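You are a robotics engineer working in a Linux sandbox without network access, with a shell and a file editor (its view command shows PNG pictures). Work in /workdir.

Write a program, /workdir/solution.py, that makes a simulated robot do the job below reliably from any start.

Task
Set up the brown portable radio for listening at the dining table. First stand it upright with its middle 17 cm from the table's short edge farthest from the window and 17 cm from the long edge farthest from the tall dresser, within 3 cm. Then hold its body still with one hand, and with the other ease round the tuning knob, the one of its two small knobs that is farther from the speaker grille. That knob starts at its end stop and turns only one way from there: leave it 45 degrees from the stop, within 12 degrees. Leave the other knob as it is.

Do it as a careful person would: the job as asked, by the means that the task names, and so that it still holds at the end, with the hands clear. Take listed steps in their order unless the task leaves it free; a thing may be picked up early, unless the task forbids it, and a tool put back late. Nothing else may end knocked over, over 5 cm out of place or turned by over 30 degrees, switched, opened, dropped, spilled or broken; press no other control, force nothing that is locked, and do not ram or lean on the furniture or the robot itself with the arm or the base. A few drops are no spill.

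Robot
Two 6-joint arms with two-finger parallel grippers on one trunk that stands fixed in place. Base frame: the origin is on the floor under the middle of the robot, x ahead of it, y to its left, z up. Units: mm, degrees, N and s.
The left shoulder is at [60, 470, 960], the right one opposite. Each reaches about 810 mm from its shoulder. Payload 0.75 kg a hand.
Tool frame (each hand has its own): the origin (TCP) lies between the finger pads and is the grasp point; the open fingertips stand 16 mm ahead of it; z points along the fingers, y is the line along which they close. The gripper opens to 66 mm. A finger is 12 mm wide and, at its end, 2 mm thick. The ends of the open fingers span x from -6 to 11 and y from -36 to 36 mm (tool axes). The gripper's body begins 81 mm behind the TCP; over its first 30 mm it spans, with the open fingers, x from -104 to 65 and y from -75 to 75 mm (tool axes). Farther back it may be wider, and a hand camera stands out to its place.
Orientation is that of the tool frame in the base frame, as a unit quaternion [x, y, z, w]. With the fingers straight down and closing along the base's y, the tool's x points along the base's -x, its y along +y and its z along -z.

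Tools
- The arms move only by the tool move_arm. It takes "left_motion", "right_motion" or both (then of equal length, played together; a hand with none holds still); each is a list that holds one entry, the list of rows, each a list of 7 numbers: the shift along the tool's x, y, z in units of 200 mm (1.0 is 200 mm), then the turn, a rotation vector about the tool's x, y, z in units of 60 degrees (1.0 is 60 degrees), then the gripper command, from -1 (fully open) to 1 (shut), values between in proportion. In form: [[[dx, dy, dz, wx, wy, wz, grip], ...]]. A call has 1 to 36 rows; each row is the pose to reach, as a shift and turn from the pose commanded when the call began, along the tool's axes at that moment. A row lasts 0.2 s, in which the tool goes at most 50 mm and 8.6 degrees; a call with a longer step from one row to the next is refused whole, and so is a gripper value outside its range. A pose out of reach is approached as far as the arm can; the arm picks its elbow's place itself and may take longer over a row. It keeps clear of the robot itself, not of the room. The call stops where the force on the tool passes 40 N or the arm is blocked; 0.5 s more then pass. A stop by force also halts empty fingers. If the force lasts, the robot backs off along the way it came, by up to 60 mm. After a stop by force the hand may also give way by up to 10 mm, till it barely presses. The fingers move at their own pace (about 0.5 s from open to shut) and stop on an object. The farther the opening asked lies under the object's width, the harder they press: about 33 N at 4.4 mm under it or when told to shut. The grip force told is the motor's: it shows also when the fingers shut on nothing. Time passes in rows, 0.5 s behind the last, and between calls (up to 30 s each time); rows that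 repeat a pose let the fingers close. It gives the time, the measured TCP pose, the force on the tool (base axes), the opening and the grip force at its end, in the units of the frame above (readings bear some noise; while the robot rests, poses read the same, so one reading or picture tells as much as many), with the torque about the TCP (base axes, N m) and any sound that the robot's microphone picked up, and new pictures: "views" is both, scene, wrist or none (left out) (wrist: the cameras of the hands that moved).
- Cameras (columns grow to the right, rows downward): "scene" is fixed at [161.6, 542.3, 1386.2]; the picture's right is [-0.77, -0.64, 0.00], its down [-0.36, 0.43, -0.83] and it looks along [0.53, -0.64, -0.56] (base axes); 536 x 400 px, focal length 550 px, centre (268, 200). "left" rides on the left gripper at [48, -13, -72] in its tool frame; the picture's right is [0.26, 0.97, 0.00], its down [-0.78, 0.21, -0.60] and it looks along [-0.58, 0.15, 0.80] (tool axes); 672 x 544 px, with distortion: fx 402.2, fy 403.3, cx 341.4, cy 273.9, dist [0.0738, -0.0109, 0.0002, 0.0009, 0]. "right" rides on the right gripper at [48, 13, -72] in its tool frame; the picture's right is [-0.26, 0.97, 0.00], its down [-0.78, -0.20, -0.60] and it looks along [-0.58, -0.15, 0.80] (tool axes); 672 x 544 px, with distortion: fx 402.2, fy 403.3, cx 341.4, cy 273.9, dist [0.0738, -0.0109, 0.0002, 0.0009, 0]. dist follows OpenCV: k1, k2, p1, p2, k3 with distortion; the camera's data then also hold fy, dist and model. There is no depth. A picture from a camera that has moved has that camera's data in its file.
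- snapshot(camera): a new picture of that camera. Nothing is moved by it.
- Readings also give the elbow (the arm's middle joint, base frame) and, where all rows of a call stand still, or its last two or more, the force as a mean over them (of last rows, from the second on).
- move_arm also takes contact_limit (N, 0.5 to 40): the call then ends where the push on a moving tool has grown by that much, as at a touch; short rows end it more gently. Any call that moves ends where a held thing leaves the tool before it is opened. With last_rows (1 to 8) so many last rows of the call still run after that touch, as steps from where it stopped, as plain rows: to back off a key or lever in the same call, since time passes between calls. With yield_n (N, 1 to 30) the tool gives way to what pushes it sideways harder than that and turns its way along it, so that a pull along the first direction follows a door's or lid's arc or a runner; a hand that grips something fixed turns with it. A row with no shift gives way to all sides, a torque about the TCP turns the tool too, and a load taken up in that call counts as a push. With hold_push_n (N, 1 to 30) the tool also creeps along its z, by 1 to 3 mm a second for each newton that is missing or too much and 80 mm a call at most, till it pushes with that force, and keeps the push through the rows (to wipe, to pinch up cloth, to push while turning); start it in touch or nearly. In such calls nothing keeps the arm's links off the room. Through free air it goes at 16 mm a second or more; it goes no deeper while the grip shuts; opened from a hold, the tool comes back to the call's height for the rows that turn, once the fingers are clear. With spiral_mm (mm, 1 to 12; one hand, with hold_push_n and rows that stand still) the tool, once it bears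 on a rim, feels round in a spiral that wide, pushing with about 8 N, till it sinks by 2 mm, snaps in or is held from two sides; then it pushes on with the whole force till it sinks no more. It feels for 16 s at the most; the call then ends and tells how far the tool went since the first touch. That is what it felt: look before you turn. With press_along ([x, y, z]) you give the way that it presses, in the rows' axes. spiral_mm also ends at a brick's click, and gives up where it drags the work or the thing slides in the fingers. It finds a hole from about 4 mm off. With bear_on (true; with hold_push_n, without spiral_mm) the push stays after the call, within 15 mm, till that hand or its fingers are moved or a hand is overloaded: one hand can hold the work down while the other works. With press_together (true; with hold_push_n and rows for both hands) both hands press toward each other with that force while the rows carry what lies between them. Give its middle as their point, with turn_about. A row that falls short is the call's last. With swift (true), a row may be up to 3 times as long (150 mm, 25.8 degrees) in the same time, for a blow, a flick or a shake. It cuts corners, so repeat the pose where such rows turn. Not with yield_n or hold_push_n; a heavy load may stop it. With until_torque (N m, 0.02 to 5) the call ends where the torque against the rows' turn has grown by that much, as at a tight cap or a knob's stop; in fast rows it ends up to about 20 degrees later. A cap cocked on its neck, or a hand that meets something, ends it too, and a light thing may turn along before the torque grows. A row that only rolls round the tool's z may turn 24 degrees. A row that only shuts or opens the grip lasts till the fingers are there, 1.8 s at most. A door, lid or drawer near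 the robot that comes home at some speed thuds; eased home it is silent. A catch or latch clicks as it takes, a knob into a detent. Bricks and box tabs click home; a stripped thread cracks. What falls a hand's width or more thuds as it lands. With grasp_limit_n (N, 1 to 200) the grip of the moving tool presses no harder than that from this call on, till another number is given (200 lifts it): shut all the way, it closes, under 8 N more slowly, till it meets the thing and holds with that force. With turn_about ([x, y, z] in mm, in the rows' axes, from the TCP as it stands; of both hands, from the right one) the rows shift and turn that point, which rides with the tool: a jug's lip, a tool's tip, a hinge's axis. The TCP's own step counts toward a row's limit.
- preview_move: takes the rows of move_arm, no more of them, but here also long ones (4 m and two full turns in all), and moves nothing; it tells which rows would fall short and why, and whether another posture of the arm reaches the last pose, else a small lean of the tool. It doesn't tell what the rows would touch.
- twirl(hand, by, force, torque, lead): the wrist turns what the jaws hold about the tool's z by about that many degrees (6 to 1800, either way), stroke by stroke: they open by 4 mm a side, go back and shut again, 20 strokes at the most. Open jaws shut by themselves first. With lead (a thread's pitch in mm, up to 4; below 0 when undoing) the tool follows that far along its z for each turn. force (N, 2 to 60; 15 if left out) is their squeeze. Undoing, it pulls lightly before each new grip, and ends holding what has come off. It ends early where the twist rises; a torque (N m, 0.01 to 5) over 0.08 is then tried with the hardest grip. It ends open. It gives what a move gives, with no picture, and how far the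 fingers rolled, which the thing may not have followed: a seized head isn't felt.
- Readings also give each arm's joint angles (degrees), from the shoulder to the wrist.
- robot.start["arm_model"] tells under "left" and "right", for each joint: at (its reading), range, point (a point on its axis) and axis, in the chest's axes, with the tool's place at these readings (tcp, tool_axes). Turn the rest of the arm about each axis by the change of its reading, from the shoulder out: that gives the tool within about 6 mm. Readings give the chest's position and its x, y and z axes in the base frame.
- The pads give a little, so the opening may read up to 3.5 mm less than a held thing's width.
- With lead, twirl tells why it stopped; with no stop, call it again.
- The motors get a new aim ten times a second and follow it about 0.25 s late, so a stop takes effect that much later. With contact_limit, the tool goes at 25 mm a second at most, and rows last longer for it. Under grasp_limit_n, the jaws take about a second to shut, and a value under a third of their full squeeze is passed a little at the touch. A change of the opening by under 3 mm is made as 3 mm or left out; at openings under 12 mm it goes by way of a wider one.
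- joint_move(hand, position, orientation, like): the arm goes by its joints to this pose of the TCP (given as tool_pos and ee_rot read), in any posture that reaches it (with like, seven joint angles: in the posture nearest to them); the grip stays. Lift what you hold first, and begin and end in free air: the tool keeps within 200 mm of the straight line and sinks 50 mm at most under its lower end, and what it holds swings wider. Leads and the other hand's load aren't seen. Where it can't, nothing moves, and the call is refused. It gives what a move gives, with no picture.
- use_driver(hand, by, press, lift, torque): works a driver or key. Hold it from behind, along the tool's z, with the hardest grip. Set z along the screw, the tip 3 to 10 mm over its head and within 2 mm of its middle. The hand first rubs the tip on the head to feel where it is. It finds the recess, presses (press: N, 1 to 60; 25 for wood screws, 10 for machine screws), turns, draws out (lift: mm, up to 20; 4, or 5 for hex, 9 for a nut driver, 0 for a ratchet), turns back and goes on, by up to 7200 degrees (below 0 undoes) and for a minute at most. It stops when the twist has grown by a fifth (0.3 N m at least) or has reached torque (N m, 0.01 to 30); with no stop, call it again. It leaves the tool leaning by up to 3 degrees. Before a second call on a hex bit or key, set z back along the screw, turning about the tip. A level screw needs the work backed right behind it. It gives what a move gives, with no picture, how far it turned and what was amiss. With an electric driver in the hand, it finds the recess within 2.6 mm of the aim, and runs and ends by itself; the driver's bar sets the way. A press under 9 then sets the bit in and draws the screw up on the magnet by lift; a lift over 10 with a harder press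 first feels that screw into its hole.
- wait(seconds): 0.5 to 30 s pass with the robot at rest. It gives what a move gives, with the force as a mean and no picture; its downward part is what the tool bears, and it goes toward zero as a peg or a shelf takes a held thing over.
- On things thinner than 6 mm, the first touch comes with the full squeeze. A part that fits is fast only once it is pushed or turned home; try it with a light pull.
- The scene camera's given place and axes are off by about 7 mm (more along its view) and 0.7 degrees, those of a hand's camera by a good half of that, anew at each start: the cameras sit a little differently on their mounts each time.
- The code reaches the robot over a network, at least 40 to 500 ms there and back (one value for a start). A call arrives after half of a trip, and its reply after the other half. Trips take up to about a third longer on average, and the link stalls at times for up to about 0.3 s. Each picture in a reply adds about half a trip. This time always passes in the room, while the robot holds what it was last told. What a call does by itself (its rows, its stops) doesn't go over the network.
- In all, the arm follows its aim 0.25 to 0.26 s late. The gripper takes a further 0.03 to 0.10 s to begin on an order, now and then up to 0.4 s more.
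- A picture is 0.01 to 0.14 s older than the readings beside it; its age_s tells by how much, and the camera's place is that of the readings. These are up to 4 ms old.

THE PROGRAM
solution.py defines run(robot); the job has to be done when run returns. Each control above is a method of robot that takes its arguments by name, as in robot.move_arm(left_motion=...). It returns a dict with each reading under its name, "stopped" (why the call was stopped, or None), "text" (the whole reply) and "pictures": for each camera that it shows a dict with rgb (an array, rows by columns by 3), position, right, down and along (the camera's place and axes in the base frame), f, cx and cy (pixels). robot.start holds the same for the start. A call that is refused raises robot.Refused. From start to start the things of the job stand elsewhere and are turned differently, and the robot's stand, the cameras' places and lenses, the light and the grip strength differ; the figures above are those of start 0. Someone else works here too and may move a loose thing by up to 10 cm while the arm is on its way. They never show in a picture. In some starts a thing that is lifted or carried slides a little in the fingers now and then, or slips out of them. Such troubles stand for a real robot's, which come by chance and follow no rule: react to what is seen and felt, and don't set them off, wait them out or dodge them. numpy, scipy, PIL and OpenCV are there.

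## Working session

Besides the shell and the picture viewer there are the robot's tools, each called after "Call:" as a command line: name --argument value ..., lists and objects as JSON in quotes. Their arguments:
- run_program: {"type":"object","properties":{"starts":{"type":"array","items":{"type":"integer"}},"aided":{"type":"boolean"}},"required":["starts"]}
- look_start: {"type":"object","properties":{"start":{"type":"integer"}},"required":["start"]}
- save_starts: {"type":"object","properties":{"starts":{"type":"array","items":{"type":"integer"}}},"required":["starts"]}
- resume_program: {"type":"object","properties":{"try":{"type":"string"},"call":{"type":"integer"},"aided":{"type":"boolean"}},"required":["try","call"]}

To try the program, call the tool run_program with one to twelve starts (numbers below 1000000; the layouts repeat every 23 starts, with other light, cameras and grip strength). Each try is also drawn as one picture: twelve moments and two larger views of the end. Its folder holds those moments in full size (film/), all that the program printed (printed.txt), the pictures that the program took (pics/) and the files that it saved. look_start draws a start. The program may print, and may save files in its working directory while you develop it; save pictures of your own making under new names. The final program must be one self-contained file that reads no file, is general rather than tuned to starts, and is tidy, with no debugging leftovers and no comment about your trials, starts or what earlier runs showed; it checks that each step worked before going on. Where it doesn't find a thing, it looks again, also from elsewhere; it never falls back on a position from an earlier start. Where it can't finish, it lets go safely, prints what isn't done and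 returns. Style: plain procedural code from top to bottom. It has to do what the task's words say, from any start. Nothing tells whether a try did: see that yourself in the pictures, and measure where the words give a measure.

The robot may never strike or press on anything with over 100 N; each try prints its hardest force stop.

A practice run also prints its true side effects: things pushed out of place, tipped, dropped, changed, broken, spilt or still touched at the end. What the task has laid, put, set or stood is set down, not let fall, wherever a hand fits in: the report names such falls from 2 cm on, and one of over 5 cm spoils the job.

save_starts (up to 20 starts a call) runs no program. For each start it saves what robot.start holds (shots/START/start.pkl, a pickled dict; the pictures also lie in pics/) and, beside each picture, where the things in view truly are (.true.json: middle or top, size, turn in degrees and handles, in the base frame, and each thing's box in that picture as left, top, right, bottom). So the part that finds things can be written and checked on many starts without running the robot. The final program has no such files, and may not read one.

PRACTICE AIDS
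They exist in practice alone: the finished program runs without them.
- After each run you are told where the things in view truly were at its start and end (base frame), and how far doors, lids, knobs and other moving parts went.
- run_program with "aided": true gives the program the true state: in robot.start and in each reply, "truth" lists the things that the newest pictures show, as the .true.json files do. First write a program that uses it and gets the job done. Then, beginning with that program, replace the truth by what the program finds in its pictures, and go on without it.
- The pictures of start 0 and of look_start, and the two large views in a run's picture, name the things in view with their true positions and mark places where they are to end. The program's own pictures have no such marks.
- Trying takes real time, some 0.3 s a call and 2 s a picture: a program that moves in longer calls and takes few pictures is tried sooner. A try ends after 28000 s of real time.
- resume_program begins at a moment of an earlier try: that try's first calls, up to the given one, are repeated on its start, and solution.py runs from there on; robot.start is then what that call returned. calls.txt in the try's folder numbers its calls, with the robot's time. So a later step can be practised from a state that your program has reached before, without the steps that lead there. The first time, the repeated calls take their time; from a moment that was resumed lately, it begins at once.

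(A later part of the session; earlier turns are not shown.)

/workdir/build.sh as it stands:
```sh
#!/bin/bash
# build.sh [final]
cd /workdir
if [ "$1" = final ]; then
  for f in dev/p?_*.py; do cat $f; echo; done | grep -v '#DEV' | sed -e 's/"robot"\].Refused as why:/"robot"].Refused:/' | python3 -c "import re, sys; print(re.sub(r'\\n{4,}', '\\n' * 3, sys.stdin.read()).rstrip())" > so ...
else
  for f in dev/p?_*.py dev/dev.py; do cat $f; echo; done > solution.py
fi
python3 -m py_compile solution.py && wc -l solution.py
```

View /workdir/runs/019_start209/film.png

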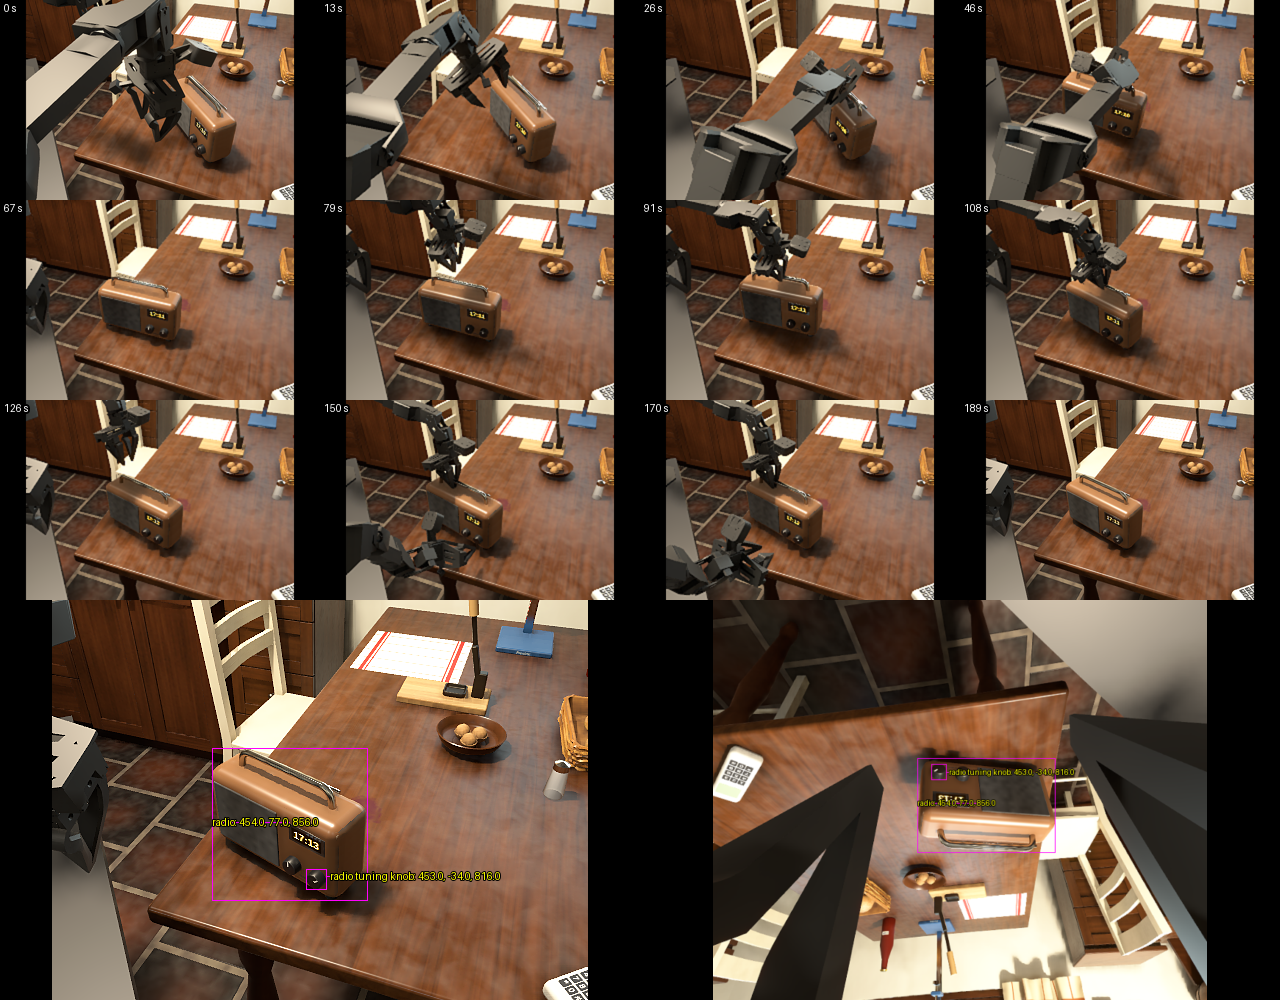

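View /workdir/runs/019_start206/film.png

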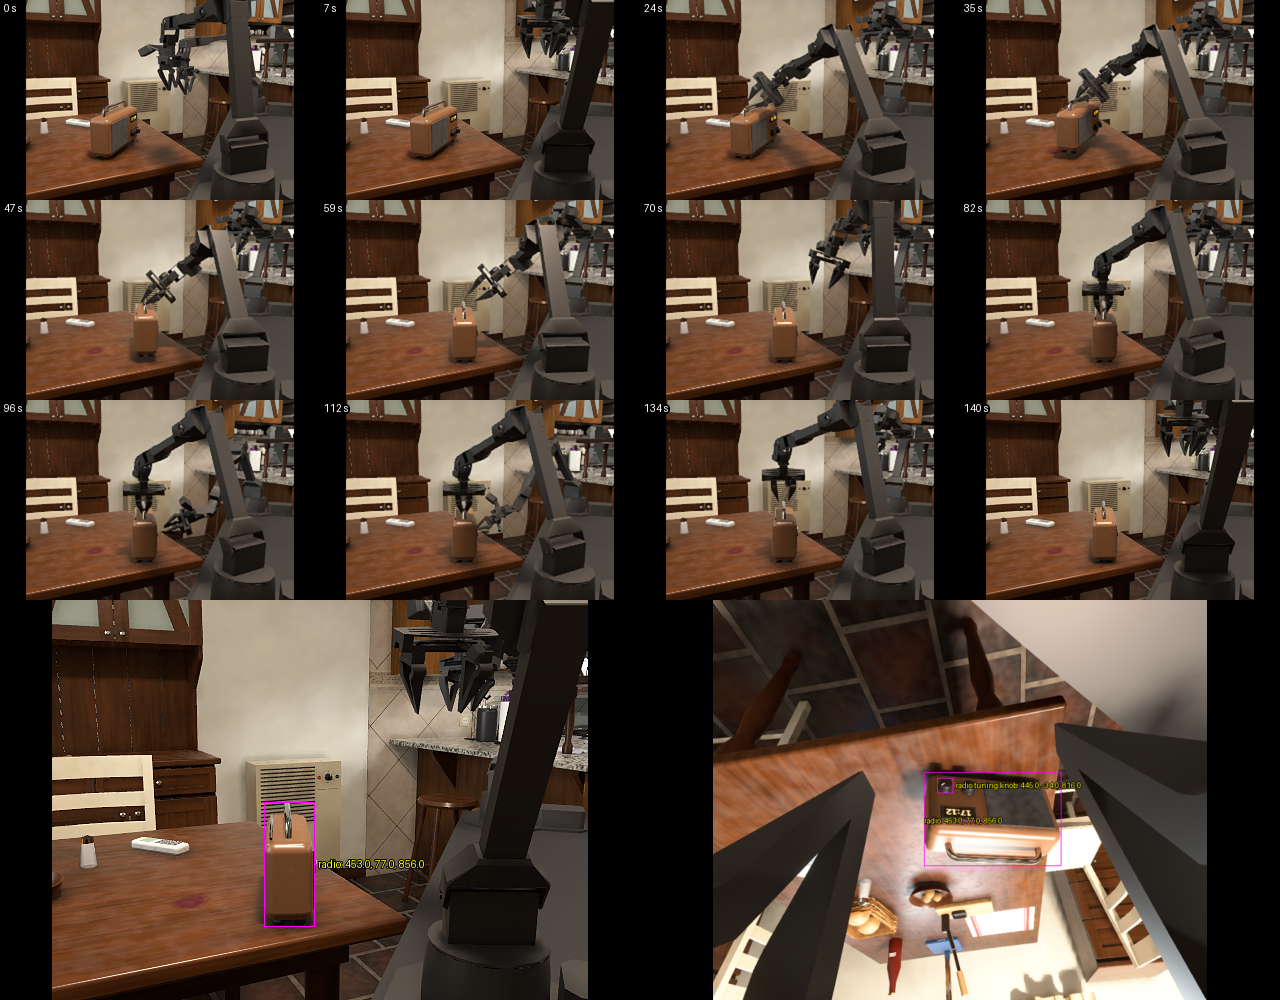

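Call:
run_program --starts '[212,213,214,215,216,217,218,219,220,221,222,245]' --aided false

```text
start 212: the program ran to its end; ended at 129 s after 85 calls; force stops 0; side effects: none; picture: runs/020_start212/film.png
truly, at the start (base frame, mm): radio middle [520.0, -13.0, 856.0], turned -90.0 degrees; dining table top [1061.0, 283.0, 760.0], turned -135.0 degrees; radio tuning knob middle [468.0, -111.0, 816.0], turned to 0.0 degrees (shut 0.0, open 270.0); radio volume knob middle [468.0, -65.0, 816.0], turned to 0.0 degrees (shut 0.0, open 270.0)
truly, at the end (base frame, mm): radio middle [453.0, 84.0, 856.0], turned -61.0 degrees; radio tuning knob middle [455.0, -27.0, 816.0], turned to 45.8 degrees (shut 0.0, open 270.0)
truly, parts that move: radio tuning knob turns from 0 (shut) to 270 (open) degrees: 0 at the start, 0 to 45.8 on the way, 45.8 at the end; radio volume knob turns from 0 (shut) to 270 (open) degrees: 0 at the start, 0 to 0 on the way, 0 at the end
Done: the radio stands 10 mm from its place, with its tuning knob turned.

start 213: the program ran to its end; ended at 150 s after 90 calls; force stops 0; side effects: none; picture: runs/020_start213/film.png
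truly, at the start (base frame, mm): radio middle [455.0, 110.0, 856.0], turned -90.0 degrees; dining table top [1061.0, 212.0, 760.0], turned -135.0 degrees; radio tuning knob middle [404.0, 11.0, 816.0], turned to 0.0 degrees (shut 0.0, open 270.0); radio volume knob middle [404.0, 58.0, 816.0], turned to 0.0 degrees (shut 0.0, open 270.0)
truly, at the end (base frame, mm): radio middle [452.0, 5.0, 856.0], turned -34.0 degrees; radio tuning knob middle [505.0, -93.0, 816.0], turned to 44.4 degrees (shut 0.0, open 270.0)
truly, parts that move: radio tuning knob turns from 0 (shut) to 270 (open) degrees: 0 at the start, 0 to 44.4 on the way, 44.4 at the end; radio volume knob turns from 0 (shut) to 270 (open) degrees: 0 at the start, 0 to 0 on the way, 0 at the end
Done: the radio stands 8 mm from its place, with its tuning knob turned.

start 214: the program ran to its end; ended at 142 s after 87 calls; force stops 0; side effects: none; picture: runs/020_start214/film.png
truly, at the start (base frame, mm): radio middle [455.0, -18.0, 856.0], turned -90.0 degrees; dining table top [1061.0, 283.0, 760.0], turned -135.0 degrees; radio tuning knob middle [404.0, -116.0, 816.0], turned to 0.0 degrees (shut 0.0, open 270.0); radio volume knob middle [404.0, -70.0, 816.0], turned to 0.0 degrees (shut 0.0, open 270.0)
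truly, at the end (base frame, mm): radio middle [459.0, 78.0, 856.0], turned -55.0 degrees; dining table top [1061.0, 283.0, 760.0], turned -135.0 degrees; radio tuning knob middle [473.0, -33.0, 816.0], turned to 46.1 degrees (shut 0.0, open 270.0)
truly, parts that move: radio tuning knob turns from 0 (shut) to 270 (open) degrees: 0 at the start, 0 to 46.1 on the way, 46.1 at the end; radio volume knob turns from 0 (shut) to 270 (open) degrees: 0 at the start, 0 to 0 on the way, 0 at the end
Done: the radio stands 5 mm from its place, with its tuning knob turned.

start 215: the program ran to its end; ended at 217 s after 116 calls; force stops 0; side effects: none; picture: runs/020_start215/film.png
truly, at the start (base frame, mm): radio middle [523.0, 237.0, 856.0], turned -90.0 degrees; dining table top [1096.0, 318.0, 760.0], turned -135.0 degrees; radio tuning knob middle [472.0, 138.0, 816.0], turned to 0.0 degrees (shut 0.0, open 270.0); radio volume knob middle [472.0, 185.0, 816.0], turned to 0.0 degrees (shut 0.0, open 270.0)
truly, at the end (base frame, mm): radio middle [490.0, 109.0, 856.0], turned -75.0 degrees; radio tuning knob middle [465.0, 1.0, 816.0], turned to 45.9 degrees (shut 0.0, open 270.0)
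truly, parts that move: radio tuning knob turns from 0 (shut) to 270 (open) degrees: 0 at the start, 0 to 46 on the way, 45.9 at the end; radio volume knob turns from 0 (shut) to 270 (open) degrees: 0 at the start, 0 to 0 on the way, 0 at the end
Done: the radio stands 3 mm from its place, with its tuning knob turned.

start 216: the program ran to its end; ended at 166 s after 85 calls; force stops 0; side effects: none; picture: runs/020_start216/film.png
truly, at the start (base frame, mm): radio middle [456.0, -1.0, 856.0], turned -90.0 degrees; dining table top [1131.0, 212.0, 760.0], turned -135.0 degrees; radio tuning knob middle [405.0, -100.0, 816.0], turned to 0.0 degrees (shut 0.0, open 270.0); radio volume knob middle [405.0, -53.0, 816.0], turned to 0.0 degrees (shut 0.0, open 270.0)
truly, at the end (base frame, mm): radio middle [514.0, 3.0, 856.0], turned -64.0 degrees; radio tuning knob middle [511.0, -109.0, 816.0], turned to 44.2 degrees (shut 0.0, open 270.0)
truly, parts that move: radio tuning knob turns from 0 (shut) to 270 (open) degrees: 0 at the start, 0 to 44.2 on the way, 44.2 at the end; radio volume knob turns from 0 (shut) to 270 (open) degrees: 0 at the start, 0 to 0 on the way, 0 at the end
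Done: the radio stands 10 mm from its place, with its tuning knob turned.

start 217: the program ran to its end; ended at 149 s after 95 calls; force stops 0; side effects: none; picture: runs/020_start217/film.png
truly, at the start (base frame, mm): radio middle [600.0, 216.0, 856.0], turned -90.0 degrees; radio tuning knob middle [549.0, 118.0, 816.0], turned to 0.0 degrees (shut 0.0, open 270.0); radio volume knob middle [549.0, 164.0, 816.0], turned to 0.0 degrees (shut 0.0, open 270.0)
truly, at the end (base frame, mm): radio middle [449.0, 75.0, 856.0], turned -71.0 degrees; radio tuning knob middle [432.0, -35.0, 816.0], turned to 45.3 degrees (shut 0.0, open 270.0)
truly, parts that move: radio tuning knob turns from 0 (shut) to 270 (open) degrees: 0 at the start, 0 to 45.3 on the way, 45.3 at the end; radio volume knob turns from 0 (shut) to 270 (open) degrees: 0 at the start, 0 to 0 on the way, 0 at the end
Done: the radio stands 5 mm from its place, with its tuning knob turned.

start 218: the program ran to its end; ended at 150 s after 91 calls; force stops 0; side effects: none; picture: runs/020_start218/film.png
truly, at the start (base frame, mm): radio middle [581.0, -3.0, 856.0], turned -90.0 degrees; dining table top [1096.0, 247.0, 760.0], turned -135.0 degrees; radio tuning knob middle [529.0, -102.0, 816.0], turned to 0.0 degrees (shut 0.0, open 270.0); radio volume knob middle [529.0, -55.0, 816.0], turned to 0.0 degrees (shut 0.0, open 270.0)
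truly, at the end (base frame, mm): radio middle [488.0, 50.0, 856.0], turned -47.0 degrees; dining table top [1096.0, 247.0, 760.0], turned -135.0 degrees; radio tuning knob middle [517.0, -58.0, 816.0], turned to 43.2 degrees (shut 0.0, open 270.0)
truly, parts that move: radio tuning knob turns from 0 (shut) to 270 (open) degrees: 0 at the start, 0 to 43.2 on the way, 43.2 at the end; radio volume knob turns from 0 (shut) to 270 (open) degrees: 0 at the start, 0 to 0 on the way, 0 at the end
Done: the radio stands 12 mm from its place, with its tuning knob turned.

start 219: the program ran to its end; ended at 136 s after 83 calls; force stops 0; side effects: none; picture: runs/020_start219/film.png
truly, at the start (base frame, mm): radio middle [537.0, -1.0, 856.0], turned -90.0 degrees; dining table top [1061.0, 141.0, 760.0], turned -135.0 degrees; radio tuning knob middle [485.0, -100.0, 816.0], turned to 0.0 degrees (shut 0.0, open 270.0); radio volume knob middle [485.0, -53.0, 816.0], turned to 0.0 degrees (shut 0.0, open 270.0)
truly, at the end (base frame, mm): radio middle [459.0, -73.0, 856.0], turned -73.0 degrees; radio tuning knob middle [439.0, -183.0, 816.0], turned to 46.1 degrees (shut 0.0, open 270.0); radio volume knob middle [425.0, -138.0, 816.0], turned to 0.0 degrees (shut 0.0, open 270.0)
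truly, parts that move: radio tuning knob turns from 0 (shut) to 270 (open) degrees: 0 at the start, 0 to 46.1 on the way, 46.1 at the end; radio volume knob turns from 0 (shut) to 270 (open) degrees: 0 at the start, 0 to 0 on the way, 0 at the end
Done: the radio stands 7 mm from its place, with its tuning knob turned.

start 220: the program ran to its end; ended at 137 s after 87 calls; force stops 0; side effects: none; picture: runs/020_start220/film.png
truly, at the start (base frame, mm): radio middle [544.0, 23.0, 856.0], turned -90.0 degrees; dining table top [1061.0, 141.0, 760.0], turned -135.0 degrees; radio tuning knob middle [493.0, -75.0, 816.0], turned to 0.0 degrees (shut 0.0, open 270.0); radio volume knob middle [493.0, -29.0, 816.0], turned to 0.0 degrees (shut 0.0, open 270.0)
truly, at the end (base frame, mm): radio middle [457.0, -65.0, 856.0], turned -81.0 degrees; radio tuning knob middle [422.0, -170.0, 816.0], turned to 45.1 degrees (shut 0.0, open 270.0); radio volume knob middle [415.0, -124.0, 816.0], turned to 0.0 degrees (shut 0.0, open 270.0)
truly, parts that move: radio tuning knob turns from 0 (shut) to 270 (open) degrees: 0 at the start, 0 to 45.1 on the way, 45.1 at the end; radio volume knob turns from 0 (shut) to 270 (open) degrees: 0 at the start, 0 to 0.2 on the way, 0 at the end
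Done: the radio stands 3 mm from its place, with its tuning knob turned.

start 221: the program ran to its end; ended at 133 s after 86 calls; force stops 0; side effects: none; picture: runs/020_start221/film.png
truly, at the start (base frame, mm): radio middle [521.0, 199.0, 856.0], turned -90.0 degrees; dining table top [1061.0, 283.0, 760.0], turned -135.0 degrees; radio tuning knob middle [470.0, 101.0, 816.0], turned to 0.0 degrees (shut 0.0, open 270.0); radio volume knob middle [470.0, 147.0, 816.0], turned to 0.0 degrees (shut 0.0, open 270.0)
truly, at the end (base frame, mm): radio middle [460.0, 70.0, 856.0], turned -75.0 degrees; radio tuning knob middle [435.0, -39.0, 816.0], turned to 45.5 degrees (shut 0.0, open 270.0)
truly, parts that move: radio tuning knob turns from 0 (shut) to 270 (open) degrees: 0 at the start, 0 to 45.5 on the way, 45.5 at the end; radio volume knob turns from 0 (shut) to 270 (open) degrees: 0 at the start, 0 to 0 on the way, 0 at the end
Done: the radio stands 6 mm from its place, with its tuning knob turned.

start 222: the program ran to its end; ended at 244 s after 124 calls; force stops 0; side effects: none; picture: runs/020_start222/film.png
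truly, at the start (base frame, mm): radio middle [567.0, 22.0, 856.0], turned -90.0 degrees; dining table top [1061.0, 71.0, 760.0], turned -135.0 degrees; radio tuning knob middle [516.0, -77.0, 816.0], turned to 0.0 degrees (shut 0.0, open 270.0); radio volume knob middle [516.0, -30.0, 816.0], turned to 0.0 degrees (shut 0.0, open 270.0)
truly, at the end (base frame, mm): radio middle [455.0, -128.0, 856.0], turned -58.0 degrees; radio tuning knob middle [464.0, -239.0, 816.0], turned to 46.2 degrees (shut 0.0, open 270.0); radio volume knob middle [440.0, -199.0, 816.0], turned to 0.0 degrees (shut 0.0, open 270.0)
truly, parts that move: radio tuning knob turns from 0 (shut) to 270 (open) degrees: 0 at the start, 0 to 46.2 on the way, 46.2 at the end; radio volume knob turns from 0 (shut) to 270 (open) degrees: 0 at the start, 0 to 0 on the way, 0 at the end
Done: the radio stands 9 mm from its place, with its tuning knob turned.

start 245: the program ran to its end; ended at 329 s after 211 calls; force stops 1, the hardest at 48 N; side effects: none; picture: runs/020_start245/film.png
truly, at the start (base frame, mm): radio middle [567.0, 22.0, 856.0], turned -90.0 degrees; dining table top [1061.0, 71.0, 760.0], turned -135.0 degrees; radio tuning knob middle [516.0, -77.0, 816.0], turned to 0.0 degrees (shut 0.0, open 270.0); radio volume knob middle [516.0, -30.0, 816.0], turned to 0.0 degrees (shut 0.0, open 270.0)
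truly, at the end (base frame, mm): radio middle [453.0, -127.0, 856.0], turned -60.0 degrees; dining table top [1061.0, 71.0, 760.0], turned -135.0 degrees; radio tuning knob middle [459.0, -238.0, 816.0], turned to 26.2 degrees (shut 0.0, open 270.0); radio volume knob middle [435.0, -198.0, 816.0], turned to 0.0 degrees (shut 0.0, open 270.0)
truly, parts that move: radio tuning knob turns from 0 (shut) to 270 (open) degrees: 0 at the start, 0 to 26.5 on the way, 26.2 at the end; radio volume knob turns from 0 (shut) to 270 (open) degrees: 0 at the start, 0 to 0.2 on the way, 0 at the end
Not done: tuning the radio, because row 8 steps farther than a row can; nothing moved
```

View /workdir/runs/020_start245/film.png

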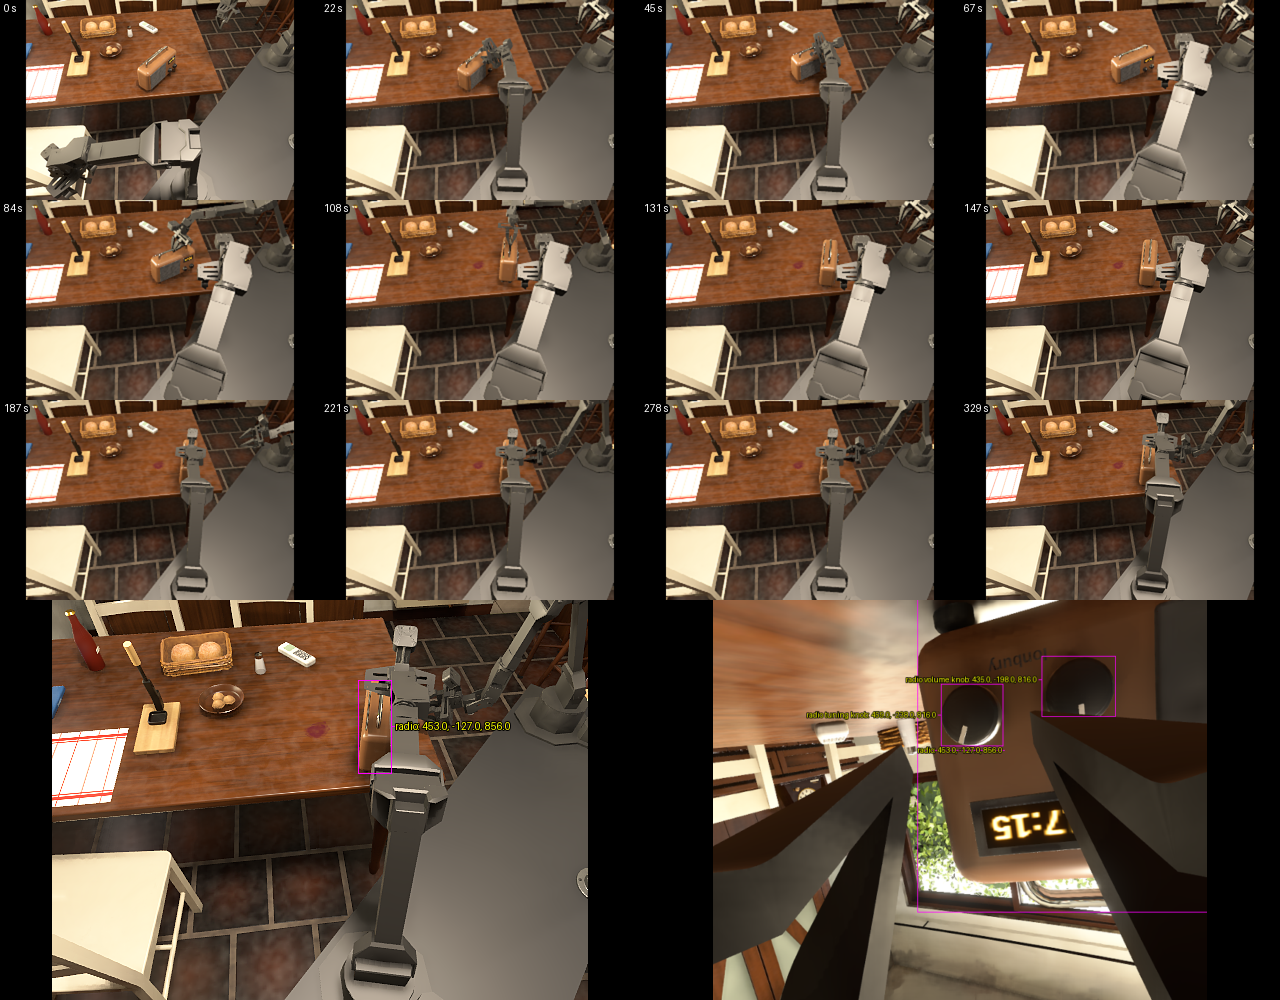

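```bash
cd /workdir/runs/020_start245 && ls && ls pics | wc -l && cut -c1-200 calls.txt | sed -n 1,220p
```

```text
calls.txt
film
film.png
pics
printed.txt
solution.py
126
1 0.1 s snapshot
2 0.5 s snapshot
3 3.4 s move_arm
4 9.3 s move_arm
5 9.4 s snapshot
6 9.9 s snapshot
7 10.2 s snapshot
8 16.5 s move_arm
9 16.6 s snapshot
10 19.7 s move_arm
11 21.4 s move_arm
12 21.6 s snapshot
13 24.4 s move_arm
14 25.9 s move_arm
15 27.4 s move_arm
16 27.5 s snapshot
17 29.1 s move_arm
18 30.6 s move_arm
19 32.0 s move_arm
20 33.5 s move_arm
21 35.0 s move_arm
22 37.0 s move_arm
23 37.2 s snapshot
24 39.6 s move_arm
25 39.8 s snapshot
26 42.1 s move_arm
27 42.3 s snapshot
28 44.7 s move_arm
29 44.8 s snapshot
30 46.6 s move_arm
31 48.1 s move_arm
32 49.5 s move_arm
33 51.0 s move_arm
34 52.5 s move_arm
35 54.0 s move_arm
36 55.5 s move_arm
37 57.2 s move_arm
38 59.7 s move_arm
39 61.6 s move_arm
40 66.7 s move_arm
41 66.8 s snapshot
42 67.1 s snapshot
43 67.4 s snapshot
44 72.8 s move_arm
45 72.9 s snapshot
46 76.2 s move_arm
47 77.7 s move_arm
48 77.8 s snapshot
49 80.7 s move_arm
50 80.9 s snapshot
51 82.3 s move_arm
52 83.8 s move_arm
53 85.3 s move_arm
54 86.8 s move_arm
55 88.2 s move_arm
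56 90.7 s move_arm
57 90.9 s snapshot
58 93.5 s move_arm
59 93.7 s snapshot
60 96.5 s move_arm
61 96.6 s snapshot
62 99.4 s move_arm
63 99.5 s snapshot
64 102.4 s move_arm
65 102.5 s snapshot
66 105.3 s move_arm
67 105.5 s snapshot
68 108.2 s move_arm
69 108.4 s snapshot
70 109.5 s snapshot
71 111.7 s move_arm
72 113.2 s move_arm
73 114.7 s move_arm
74 116.1 s move_arm
75 117.6 s move_arm
76 119.1 s move_arm
77 120.6 s move_arm
78 121.8 s move_arm
79 124.3 s move_arm
80 126.2 s move_arm
81 130.9 s move_arm
82 131.0 s snapshot
83 131.3 s snapshot
84 131.6 s snapshot
85 136.1 s move_arm
86 136.2 s snapshot
87 136.5 s snapshot
88 136.8 s snapshot
89 141.8 s move_arm
90 142.0 s snapshot
91 142.3 s snapshot
92 142.6 s snapshot
93 146.3 s move_arm
94 146.5 s snapshot
95 146.9 s snapshot
96 147.2 s snapshot
97 153.3 s move_arm
98 153.4 s snapshot
99 156.4 s move_arm
100 158.1 s move_arm
101 159.6 s move_arm
102 159.7 s snapshot
103 162.4 s move_arm
104 163.8 s move_arm
105 165.3 s move_arm
106 165.5 s snapshot
107 167.0 s move_arm
108 169.2 s move_arm
109 170.8 s move_arm
110 172.3 s move_arm
111 173.6 s move_arm
112 177.6 s joint_move
113 179.4 s move_arm
114 179.6 s snapshot
115 181.1 s move_arm
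116 181.3 s snapshot
117 183.7 s move_arm
118 184.0 s snapshot
119 187.3 s move_arm
120 187.5 s snapshot
121 193.3 s move_arm
122 193.5 s snapshot
123 195.3 s move_arm
124 195.4 s snapshot
125 198.0 s move_arm
126 199.5 s move_arm
127 201.0 s move_arm
128 202.3 s move_arm
129 206.3 s move_arm
130 207.6 s move_arm
131 209.9 s move_arm
132 211.2 s move_arm
133 212.5 s move_arm
134 213.8 s move_arm
135 213.9 s snapshot
136 216.5 s move_arm
137 218.0 s move_arm
138 219.5 s move_arm
139 220.9 s move_arm
140 221.1 s snapshot
141 222.9 s move_arm
142 224.5 s move_arm
143 226.0 s move_arm
144 227.4 s move_arm
145 227.6 s snapshot
146 230.2 s move_arm
147 232.1 s move_arm
148 234.0 s move_arm
149 236.3 s move_arm
150 238.4 s move_arm
151 239.9 s move_arm
152 241.3 s move_arm
153 241.5 s snapshot
154 244.1 s move_arm
155 245.8 s move_arm
156 247.3 s move_arm
157 248.8 s move_arm
158 248.9 s snapshot
159 250.7 s move_arm
160 252.2 s move_arm
161 253.7 s move_arm
162 255.1 s move_arm
163 255.3 s snapshot
164 257.6 s move_arm
165 259.7 s move_arm
166 261.8 s move_arm
167 264.0 s move_arm
168 265.9 s move_arm
169 267.2 s move_arm
170 268.7 s move_arm
171 268.9 s snapshot
172 271.2 s move_arm
173 273.1 s move_arm
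174 275.3 s move_arm
175 275.5 s snapshot
176 278.1 s move_arm
177 278.2 s snapshot
178 280.8 s move_arm
179 282.4 s move_arm
180 283.7 s move_arm
181 285.9 s move_arm
182 287.3 s move_arm
183 289.6 s move_arm
184 290.9 s move_arm
185 292.3 s move_arm
186 293.6 s move_arm
187 293.8 s snapshot
188 296.0 s move_arm
189 297.5 s move_arm
190 299.0 s move_arm
191 300.5 s move_arm
192 300.6 s snapshot
193 302.4 s move_arm
194 304.1 s move_arm
195 305.6 s move_arm
196 307.1 s move_arm
197 307.3 s snapshot
198 309.9 s move_arm
199 311.8 s move_arm
200 313.4 s move_arm
201 315.7 s move_arm
202 317.4 s move_arm
203 318.7 s move_arm
204 320.0 s move_arm
205 320.1 s snapshot
206 321.9 s move_arm
207 323.4 s move_arm
208 324.7 s move_arm
209 327.2 s move_arm
210 328.6 s move_arm
```

```bash
cd /workdir && cp solution.py tmp/final_v1.py && cp -r dev dev_v3 && cat dev/dev.py && cat tmp/n.sh && grep -n "#DEV" dev/p?_*.py | cut -c1-220 && ./build.sh
```

```text
# ---- development only
import pickle, sys
DEV = {"log": [], "text": open("notes.txt", "w"), "truth": {}, "calls": 0, "t": 0}
np.set_printoptions(precision=1, suppress=True, linewidth=250)


def dev(*things):
    out = [("%.2f" % t if isinstance(t, (float, np.floating)) else str(np.array(t, float)) if isinstance(t, tuple) else str(t)) for t in things]
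    print("[%d %.1f]" % (DEV["calls"], DEV["t"]), *out, file=DEV["text"], flush=True)


def dev_move(rig, paths):
    r = rig["now"]
    names = [f.f_code.co_name for f in (sys._getframe(k) for k in range(1, 5)) if f.f_code.co_name != "dev_move"]
    names = [n for n in names if n not in ("play", "glide")][:2]
    for hand, path in paths.items():
        tool = true_pose(rig, hand)
        dev(" ", "<".join(names), hand[0], "n=%d" % len(path), tool[:3, 3].round(), "err", tool[:3, 3] - path[-1][:3, 3],
            "%.1f" % apart(tool, path[-1])[1], "tau", arm_torques(rig, hand), "F%.0f" % np.linalg.norm(r[hand + "_ft_force"]), "lead", lead_of(rig, hand), "sag", rig["sags"][hand], "gap %.0f" % r[hand + "_finger_gap"],
            "q", np.delete(r[hand + "_joint angles"], 2).round().astype(int).tolist(), r["stopped"] or "",
            [l for l in r["text"].split("\n") if not l.startswith(("t:", "left_", "right_", "chest", "left joints", "right joints", "stops so far"))] or "")


def dev_fit(tag, cam, view, fit, radio, *more):
    seen = inverse(radio) @ fit["radio"]
    dev(tag, cam, "sure" if fit["sure"] else "UNSURE", fit["edges"], fit["share"], "seen off", carry_points(seen, 90 * Z[None])[0] - 90 * Z, rotation_vector(seen[:3, :3]), *more)
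    if DEV["log"]:
        DEV["log"][-1].update(fit={k: v for k, v in fit.items()}, mount=view.get("mount"), tag=tag, radio=radio, camera=view["camera"])


class Logged:
    def __init__(self, robot):
        self.robot, self.Refused, self.start = robot, robot.Refused, robot.start
        self.now = robot.start
        self.keep(robot.start, "start")

    def keep(self, r, name):
        DEV["t"] = r.get("t", DEV["t"])
        if "left_tool_pos" in r:
            self.now = r
        for t in r.get("truth") or []:
            DEV["truth"][t["name"]] = t
        if r.get("truth") and r.get("pictures"):
            T = {t["name"]: t for t in r["truth"]}
            if "radio" in T:
                dev("   truth", T["radio"]["centre"], T["radio"]["yaw"] + 90, T["radio"]["tilt"], T["radio"]["foot_top_z"][0], T["radio"]["handles"][0], [T[k]["now"] for k in ("radio tuning knob", "radio volume knob") if k in T])
        if r.get("pictures"):
            DEV["log"].append(dict(tag=name, call=DEV["calls"], r={k: v for k, v in self.now.items() if k != "pictures"}, pictures=r["pictures"], truth=dict(DEV["truth"])))
        return r

    def __getattr__(self, name):
        def call(**kw):
            DEV["calls"] += 1
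            return self.keep(getattr(self.robot, name)(**kw), name)
        return call


def dev_look(rig, *cams):
    for cam in cams:
        rig["robot"].snapshot(camera=cam)
        DEV["log"][-1]["tag"] = "dev"


plain_run, plain_play = run, play


def play(rig, paths, push=None, **options):
    stopped = plain_play(rig, paths, push, **options)
    dev_move(rig, paths)
    return stopped


def run(robot):
    try:
        plain_run(Logged(robot))
    finally:
        pickle.dump(DEV["log"], open("log.pkl", "wb"))
#!/bin/bash
sed -e 's/place_and_hold/P/g; s/carry_radio/C/g; s/\.0\b//g; s/  */ /g; s/\[ /[/g; s/ \]/]/g; s/, / /g; s/^\[\([0-9]*\) [0-9.]*\]/\1/' $1/notes.txt | cut -c1-${2:-200}
dev/p2_table.py:81:    dev("corner", agreeing, shown, evenness(sights, radio, corner))  #DEV
dev/p3_arm.py:182:    dev_move(rig, {hand: [true_pose(rig, hand)]})  #DEV
dev/p3_arm.py:193:    dev("like", np.array(like))  #DEV
dev/p3_arm.py:199:        dev("refused", why)  #DEV
dev/p3_arm.py:202:    dev_move(rig, {hand: [tool]})  #DEV
dev/p3_arm.py:227:        dev("mount", hand, len(known["cues"]), quality, mount[:3, 3] - nominal[:3, 3])  #DEV
dev/p3_arm.py:242:    dev_fit("sight", hand, view, fit, radio, jump)  #DEV
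dev/p4_place.py:23:    dev("locate", best.fun)  #DEV
dev/p4_place.py:46:        for camera in fits: dev_fit("search", camera, views[camera], fits[camera], np.eye(4))  #DEV
dev/p4_place.py:54:            dev("goal refused", goal)  #DEV
dev/p4_place.py:59:            dev("survey", radio[:2, 3], bearing(radio[:3, 0]), "goal", goal, "off", radio[:2, 3] - goal)  #DEV
dev/p4_place.py:75:        dev_fit("watch", camera, view, fit, radio)  #DEV
dev/p4_place.py:116:    dev("looking", min(choices)[:2])  #DEV
dev/p4_place.py:143:    dev_look(rig, "scene")  #DEV
dev/p4_place.py:181:    dev("plan", costs.min(), HANDS[hand], GRIP_LEANS[grip], ends[end][:2, 3], bearing(ends[end][:3, 0]))  #DEV
dev/p4_place.py:224:            dev("askew")  #DEV
dev/p5_knob.py:29:    dev_look(rig, "scene")  #DEV
dev/p5_knob.py:30:    dev("hold", true_pose(rig, "left")[:3, 3] - pressing[:3, 3], presses)  #DEV
dev/p5_knob.py:54:    dev("pointer", ridge.max(), lines[np.argmax(ridge)])  #DEV
dev/p5_knob.py:93:        dev_look(rig, "right")  #DEV
dev/p5_knob.py:100:            dev_look(rig, "right", "scene")  #DEV
dev/p5_knob.py:118:        dev("turned", turned)  #DEV
1207 solution.py
```

Call:
run_program --starts '[245]' --aided true

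```text
start 245: the program ran to its end; ended at 184 s after 123 calls; force stops 0; side effects: none; picture: runs/021_start245/film.png
truly, at the start (base frame, mm): radio middle [567.0, 22.0, 856.0], turned -90.0 degrees; dining table top [1061.0, 71.0, 760.0], turned -135.0 degrees; radio tuning knob middle [516.0, -77.0, 816.0], turned to 0.0 degrees (shut 0.0, open 270.0); radio volume knob middle [516.0, -30.0, 816.0], turned to 0.0 degrees (shut 0.0, open 270.0)
truly, at the end (base frame, mm): radio middle [456.0, -130.0, 856.0], turned -55.0 degrees; dining table top [1061.0, 71.0, 760.0], turned -135.0 degrees; radio tuning knob middle [470.0, -240.0, 816.0], turned to 0.0 degrees (shut 0.0, open 270.0)
truly, parts that move: radio tuning knob turns from 0 (shut) to 270 (open) degrees: 0 at the start, 0 to 0 on the way, 0 at the end; radio volume knob turns from 0 (shut) to 270 (open) degrees: 0 at the start, 0 to 0 on the way, 0 at the end
Not done: tuning the radio, because row 19 steps farther than a row can; nothing moved
```

```bash
cd /workdir && bash tmp/n.sh runs/021_start245 260 | grep -v "^[0-9]* truth" | awk '$1>=70' | head -120
```

```text
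70 hoist r n=6 [471. -129. 966.] err [1. 0.7 1.1] 0.4 tau [-0. 6.3 -4.5] F16 lead [-0.1 2.8 -0.2] sag [0.1 0.7 0.1] gap 12 q [26 36 61 37 83 -95] 
71 watch left UNSURE 67 0.62 seen off [13.7 -12.8 -11.] [-0.7 1.4 -2.1]
72 watch scene UNSURE 41 0.32 seen off [-5.2 239.8 -26.1] [0.1 0.2 -52.8]
73 hoist r n=6 [462. -141. 966.] err [1.3 1.2 1.4] 0.5 tau [-0.7 8.3 -3.5] F16 lead [-0.1 3. 0.] sag [0.1 0.7 0.1] gap 12 q [25 36 61 37 87 -101] 
74 watch left UNSURE 20 0.18 seen off [214.6 270.6 -22.4] [-0.2 0.3 -61.4]
75 watch scene UNSURE 43 0.34 seen off [377.6 323.3 -21.5] [-0.2 0.2 -25.9]
76 hoist r n=2 [459. -143. 962.] err [-0.9 -0.6 0.1] 0.5 tau [0.1 6.7 -1.1] F21 lead [-0. 2.2 -0.1] sag [0.1 0.7 0.1] gap 12 q [25 36 61 37 87 -102] 
77 hoist r n=2 [460. -143. 961.] err [0.5 -0.4 3.2] 0.4 tau [0.5 4.6 -1.7] F10 lead [0.1 2. 0.6] sag [0.1 0.7 0.1] gap 12 q [25 36 62 37 87 -102] 
78 hoist r n=2 [460. -143. 956.] err [0.9 -0.9 -1.3] 0.3 tau [0.4 6.7 -1.] F21 lead [0.2 2.5 0.5] sag [0.1 0.7 0.1] gap 12 q [25 36 62 37 86 -102] 
79 hoist r n=2 [456. -139. 952.] err [-2.7 3.9 0.3] 0.4 tau [-0.6 5. -1.8] F10 lead [-0.3 2.3 0.3] sag [0.1 0.7 0.1] gap 12 q [26 36 63 38 85 -103] 
80 hoist r n=2 [455. -139. 952.] err [-3.1 4.3 3.3] 0.7 tau [-2. 4.9 -1.2] F13 lead [-0.6 2.5 0.5] sag [0.1 0.7 0.1] gap 12 q [26 36 64 38 85 -103] 
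81 hoist r n=2 [455. -140. 952.] err [-2.7 3.1 4.] 0.5 tau [-2.4 4.5 1.2] F27 lead [-1. 2.4 0.3] sag [0.1 0.7 0.1] gap 12 q [26 35 65 38 84 -104] 
82 bear<let_go r n=2 [454. -139. 951.] err [-1.3 1. -1.] 0.5 tau [-0.7 1.3 -3.1] F18 lead [-0.2 0.8 0.] sag [0.1 0.7 0.1] gap 12 q [26 35 65 37 84 -104] 
84 set_opening<let_go r n=1 [454. -140. 951.] err [0. 0. 0.] 0 tau [-0.2 0.6 -1.3] F7 lead [-0.2 0.9 0.1] sag [0.1 0.7 0.1] gap 34 q [26 35 65 37 84 -104] 
85 let_go r n=7 [472. -165. 1002.] err [2.2 1.8 2.5] 1 tau [-0.5 -1.9 -2.2] F28 lead [-0.2 -0.3 -0.] sag [-0. 0.6 0.4] gap 34 q [23 35 55 37 93 -101] 
86 let_go r n=4 [440. -168. 1060.] err [-0.6 -1.2 -0.2] 0.3 tau [-0.2 4.6 -2.9] F10 lead [0.2 1.7 -0.6] sag [0.3 -0.2 0.] gap 34 q [24 28 56 37 98 -96] 
87 look_round l n=19 [160. 221. 1149.] err [0.5 1. -1.] 0.4 tau [0.4 -0.8 -2.6] F15 lead [1.7 -0. -0.9] sag [1.5 0.3 -0.3] gap 66 q [72 -25 98 -5 91 18] 
87 look_round r n=19 [156. -225. 1154.] err [-3.6 -4.8 4.] 1.1 tau [0.3 2.7 -2.8] F9 lead [-0. 0.3 -1.] sag [-0.2 -0.8 -0.4] gap 66 q [72 -26 99 -5 91 18] 
90 search scene UNSURE 36 0.28 seen off [528.3 278.7 763.8] [0.1 -0.3 -27.6]
90 search left UNSURE 29 0.27 seen off [280.3 131.3 760.7] [0.1 -1.2 10.5]
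90 search right sure 114 0.89 seen off [441.1 -150.2 743.5] [0.1 3.6 33.]
90 locate [0. 0. 0.]
90 corner [0. 50.] [18. 55.] 1.00
90 goal refused None
91 look_round l n=8 [192. 138. 1166.] err [2.4 -1.9 -3.7] 1 tau [-0.4 -1.2 -2.6] F19 lead [0.6 0.1 -1.1] sag [0.8 0.6 -0.6] gap 66 q [77 -6 79 -15 95 48] 
91 look_round r n=8 [189. -138. 1167.] err [-0.9 2.4 -2.7] 0.6 tau [0.3 -1.4 -2.5] F19 lead [-0.3 -0.8 -0.8] sag [-0.5 -0.2 -0.3] gap 66 q [78 -6 78 -16 96 49] 
94 search scene UNSURE 40 0.31 seen off [280.1 214.4 755.8] [0.1 0.2 1.2]
94 search left UNSURE 29 0.25 seen off [381.6 100.2 757.3] [0.5 0.8 -45.]
94 search right sure 110 0.86 seen off [437. -150. 748.2] [0.5 3.3 32.7]
94 locate [0. 0. 0.]
94 corner [10. 18.] [10. 34.] 1.00
94 goal refused None
95 look_round l n=11 [208. 300. 1174.] err [-1.9 -0.5 4.1] 1.1 tau [0.1 2.5 1.3] F14 lead [2. 1.2 0.3] sag [1.9 0.1 0.1] gap 66 q [47 -28 94 3 103 -17] 
95 look_round r n=11 [211. -302. 1173.] err [1.1 -1.8 3.] 0.9 tau [-0.2 2.3 1.6] F14 lead [0.1 0.5 0.4] sag [0.2 -0.5 0.1] gap 66 q [45 -28 95 4 103 -18] 
98 search scene UNSURE 40 0.31 seen off [582.7 -293.5 764.8] [-0.2 -0.1 11.2]
98 search left UNSURE 26 0.23 seen off [303. 191.9 745.9] [1.5 2.5 0.6]
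98 search right sure 108 0.86 seen off [443.7 -136.8 748.6] [1. 3.7 33.7]
98 locate [0. 0. 0.]
98 corner [34. 16.] [34. 16.] 1.00
98 goal refused None
99 look_round l n=5 [160. 220. 1146.] err [0.3 0.2 -4.3] 1.2 tau [-0.2 -1.8 2.3] F8 lead [1.3 0.1 0.1] sag [1.4 0.8 -0.4] gap 66 q [72 -24 99 -4 92 17] 
99 look_round r n=5 [157. -222. 1147.] err [-2.8 -2.2 -3.1] 1.1 tau [0.4 -1.8 2.3] F8 lead [-0.4 -1.1 -0.1] sag [-0.6 -0.3 -0.6] gap 66 q [73 -25 99 -5 92 18] 
102 search scene UNSURE 37 0.29 seen off [530.5 276. 759.1] [0.1 -0. -27.4]
102 search left UNSURE 26 0.28 seen off [280.9 120.7 754.7] [2.5 -1.4 12.5]
102 search right sure 113 0.89 seen off [442.7 -151.7 743.7] [0.1 3.6 33.]
102 locate [0. -0. -0.]
102 corner [0. 55.] [32. 55.] 1.00
102 goal refused None
102 survey [464.3 -146.2] 33.02 goal [455.6 -137.7] off [8.8 -8.5]
102 looking [841. 35.]
103 reach l n=20 [269. -41. 1072.] err [-31.5 111.6 22.9] 6.4 tau [0.1 -1.9 0.6] F21 lead [-0. -9.8 -6.4] sag [-0.1 -9. -6.6] gap 66 q [73 45 18 -16 108 26] ['left hand out of reach approached as far as the arm can: row 15 (row 15: the arm is stretched; short 
104 reach l n=6 [268. -42. 1075.] err [-33.1 110.8 26.] 6.5 tau [-0.5 -1.9 0.8] F11 lead [-0.7 -14.4 -3.8] sag [-0.5 -13.6 -4.] gap 66 q [73 47 14 -16 110 25] ['left hand out of reach approached as far as the arm can: row 3 (row 3: the arm is stretched; short 
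105 reach l n=6 [269. -44. 1067.] err [-32.3 108.3 17.8] 6.4 tau [0.1 1.8 -0.8] F8 lead [-0.9 -18.3 -2.4] sag [-0.9 -19. -2.2] gap 66 q [73 48 14 -16 110 25] ['left hand out of reach approached as far as the arm can: row 3 (row 3: the arm is stretched; short b
106 reach l n=6 [260. -51. 1056.] err [-40.8 101.5 7.2] 6 tau [-0.6 -2. 0.7] F17 lead [0.1 -25.4 -6.7] sag [0.4 -24.6 -6.9] gap 66 q [74 48 17 -16 108 27] ['left hand out of reach approached as far as the arm can: row 4 (row 4: the arm is stretched; short by 2
107 look_round l n=15 [260. -50. 1061.] err [99.9 -270.3 -89.2] 15.6 tau [0.6 -0.9 0.5] F3 lead [2.8 -9.8 -4.6] sag [2.6 -9.4 -4.7] gap 66 q [74 49 14 -16 110 26] ['left hand out of reach approached as far as the arm can: row 1 (row 1: the arm is stretched; sh
107 look_round r n=15 [157. -222. 1147.] err [-3. -1.8 -3.3] 1.1 tau [0.1 -1.6 2.2] F8 lead [-1.4 -1. -1.5] sag [-1.5 -0.4 -2.] gap 66 q [73 -25 99 -6 92 18] ['left hand out of reach approached as far as the arm can: row 1 (row 1: the arm is stretched; short b
110 search scene UNSURE 35 0.27 seen off [516.3 257.6 753.6] [0.1 0.2 -26.3]
110 search left sure 108 0.84 seen off [459.4 -120.5 760.8] [0.3 0.5 34.9]
110 search right sure 117 0.92 seen off [442.4 -150.9 743.8] [0.2 3.6 33.1]
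110 locate [-0. -0.8 -0.1 0. 0.8 0.5]
110 corner [1. 49.] [86. 71.] 0.93
110 goal refused None
111 look_round l n=11 [260. -50. 1054.] err [70.4 -190.4 -115.7] 18.7 tau [-0.6 4.6 -2.2] F8 lead [-0.5 7.5 -3.4] sag [-0.3 5.6 -2.9] gap 66 q [74 49 15 -16 109 26] ['left hand out of reach approached as far as the arm can: row 2 (row 2: the arm is stretched; 
111 look_round r n=11 [157. -221. 1147.] err [-33.4 -80.8 -22.8] 29 tau [0.2 -1.3 -2.3] F14 lead [2.9 -18.9 -22.3] sag [2.8 -18.3 -21.8] gap 66 q [73 -25 99 -6 92 18] ['left hand out of reach approached as far as the arm can: row 2 (row 2: the arm is stretched
114 search scene UNSURE 39 0.30 seen off [511.4 289.9 759.1] [0.1 0. -12.5]
114 search left sure 106 0.83 seen off [459.9 -120. 758.3] [0.7 0.5 35.]
114 search right sure 118 0.93 seen off [442.2 -150.2 744.2] [0.2 3.5 33.2]
114 locate [-0.1 -0.7 -0.2 0.1 0.7 0.4]
114 corner [0. 49.] [77. 73.] 0.93
114 goal refused None
115 look_round l n=18 [366. 300. 1173.] err [156.3 0.5 2.9] 7 tau [0.4 3.5 -2.6] F9 lead [-16.4 12.7 -4.1] sag [-16.6 11.3 -3.5] gap 66 q [29 -4 74 -1 101 -38] 
115 look_round r n=18 [280. -244. 1173.] err [70.3 55.8 3.3] 1 tau [-0.2 -1.2 -2.6] F19 lead [5.5 -2.8 -8.1] sag [5.6 -2.3 -7.5] gap 66 q [43 -11 81 5 101 -20] 
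118 search scene UNSURE 40 0.31 seen off [571.7 -156. 743.5] [0.6 0.4 -23.2]
118 search left UNSURE 24 0.19 seen off [484.5 202.1 756.2] [0.5 -0.3 -27.]
118 search right sure 118 0.92 seen off [442.4 -135.8 752.] [0.8 3.6 33.2]
118 locate [0. -0. 0.]
118 corner [7. 7.] [24. 39.] 0.39
118 goal refused None
119 look_round l n=11 [214. 342. 1167.] err [54.4 122.3 17.] 6.6 tau [0.2 2.5 1.4] F13 lead [-61.3 3.4 -6.] sag [-61.4 2.4 -6.3] gap 66 q [28 -34 101 12 101 -21] 
119 look_round r n=11 [175. -307. 1166.] err [15.4 -87.1 15.8] 1 tau [0.2 1.7 2.] F14 lead [23.7 -12.8 -11.2] sag [23.6 -13.5 -11.6] gap 66 q [54 -36 102 1 98 1] 
122 search scene UNSURE 46 0.36 seen off [591.6 -260.9 741.3] [0.4 0.6 -25.8]
122 search left UNSURE 28 0.33 seen off [292.3 231.9 750.2] [1.1 1.9 3.2]
122 search right sure 109 0.91 seen off [442.1 -140. 746.3] [1.2 3.3 33.7]
122 locate [0. -0. -0.]
122 corner [51. 16.] [51. 16.] 1.00
122 goal refused None
122 survey [464.7 -141.] 33.71 goal [455.6 -137.7] off [9.1 -3.3]
122 looking [841. 35.]
```

```bash
cd /workdir && grep -o "\['left hand out.*" runs/021_start245/notes.txt | awk '!s[$0]++' | head -12; ls runs/020_start245/pics | tr '\n' ' '
```

```text
['left hand out of reach, approached as far as the arm can: row 15 (row 15: the arm is stretched; short by 5.0 mm and 0.0 degrees)']
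['left hand out of reach, approached as far as the arm can: row 3 (row 3: the arm is stretched; short by 6.0 mm and 1.0 degrees)']
['left hand out of reach, approached as far as the arm can: row 3 (row 3: the arm is stretched; short by 8.0 mm and 1.0 degrees)']
['left hand out of reach, approached as far as the arm can: row 4 (row 4: the arm is stretched; short by 20.0 mm and 1.0 degrees)']
['left hand out of reach, approached as far as the arm can: row 1 (row 1: the arm is stretched; short by 10.0 mm and 0.0 degrees)']
['left hand out of reach, approached as far as the arm can: row 2 (row 2: the arm is stretched; short by 13.0 mm and 1.0 degrees)']
000_left.json 000_left.png 000_right.json 000_right.png 000_scene.json 000_scene.png 001_left.json 001_left.png 002_right.json 002_right.png 006_scene.json 006_scene.png 007_left.json 007_left.png 008_right.json 008_right.png 011_left.json 011_left.png 014_right.json 014_right.png 020_right.json 020_right.png 028_right.json 028_right.png 031_right.json 031_right.png 033_right.json 033_right.png 036_right.json 036_right.png 051_scene.json 051_scene.png 052_left.json 052_left.png 053_right.json 053_right.png 056_right.json 056_right.png 059_left.json 059_left.png 062_left.json 062_left.png 071_left.json 071_left.png 073_left.json 073_left.png 076_left.json 076_left.png 078_left.json 078_left.png 081_left.json 081_left.png 083_left.json 083_left.png 086_left.json 086_left.png 087_scene.json 087_scene.png 102_scene.json 102_scene.png 103_left.json 103_left.png 104_right.json 104_right.png 106_scene.json 106_scene.png 107_left.json 107_left.png 108_right.json 108_right.png 110_scene.json 110_scene.png 111_left.json 111_left.png 112_right.json 112_right.png 114_scene.json 114_scene.png 115_left.json 115_left.png 116_right.json 116_right.png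 118_left.json 118_left.png 123_right.json 123_right.png 128_right.json 128_right.png 137_right.json 137_right.png 139_right.json 139_right.png 141_right.json 141_right.png 144_right.json 144_right.png 146_right.json 146_right.png 148_right.json 148_right.png 161_right.json 161_right.png 167_right.json 167_right.png 172_right.json 172_right.png 181_right.json 181_right.png 187_right.json 187_right.png 192_right.json 192_right.png 201_right.json 201_right.png 205_right.json 205_right.png 208_right.json 208_right.png 219_right.json 219_right.png 224_right.json 224_right.png 229_right.json 229_right.png 238_right.json 238_right.png 
```

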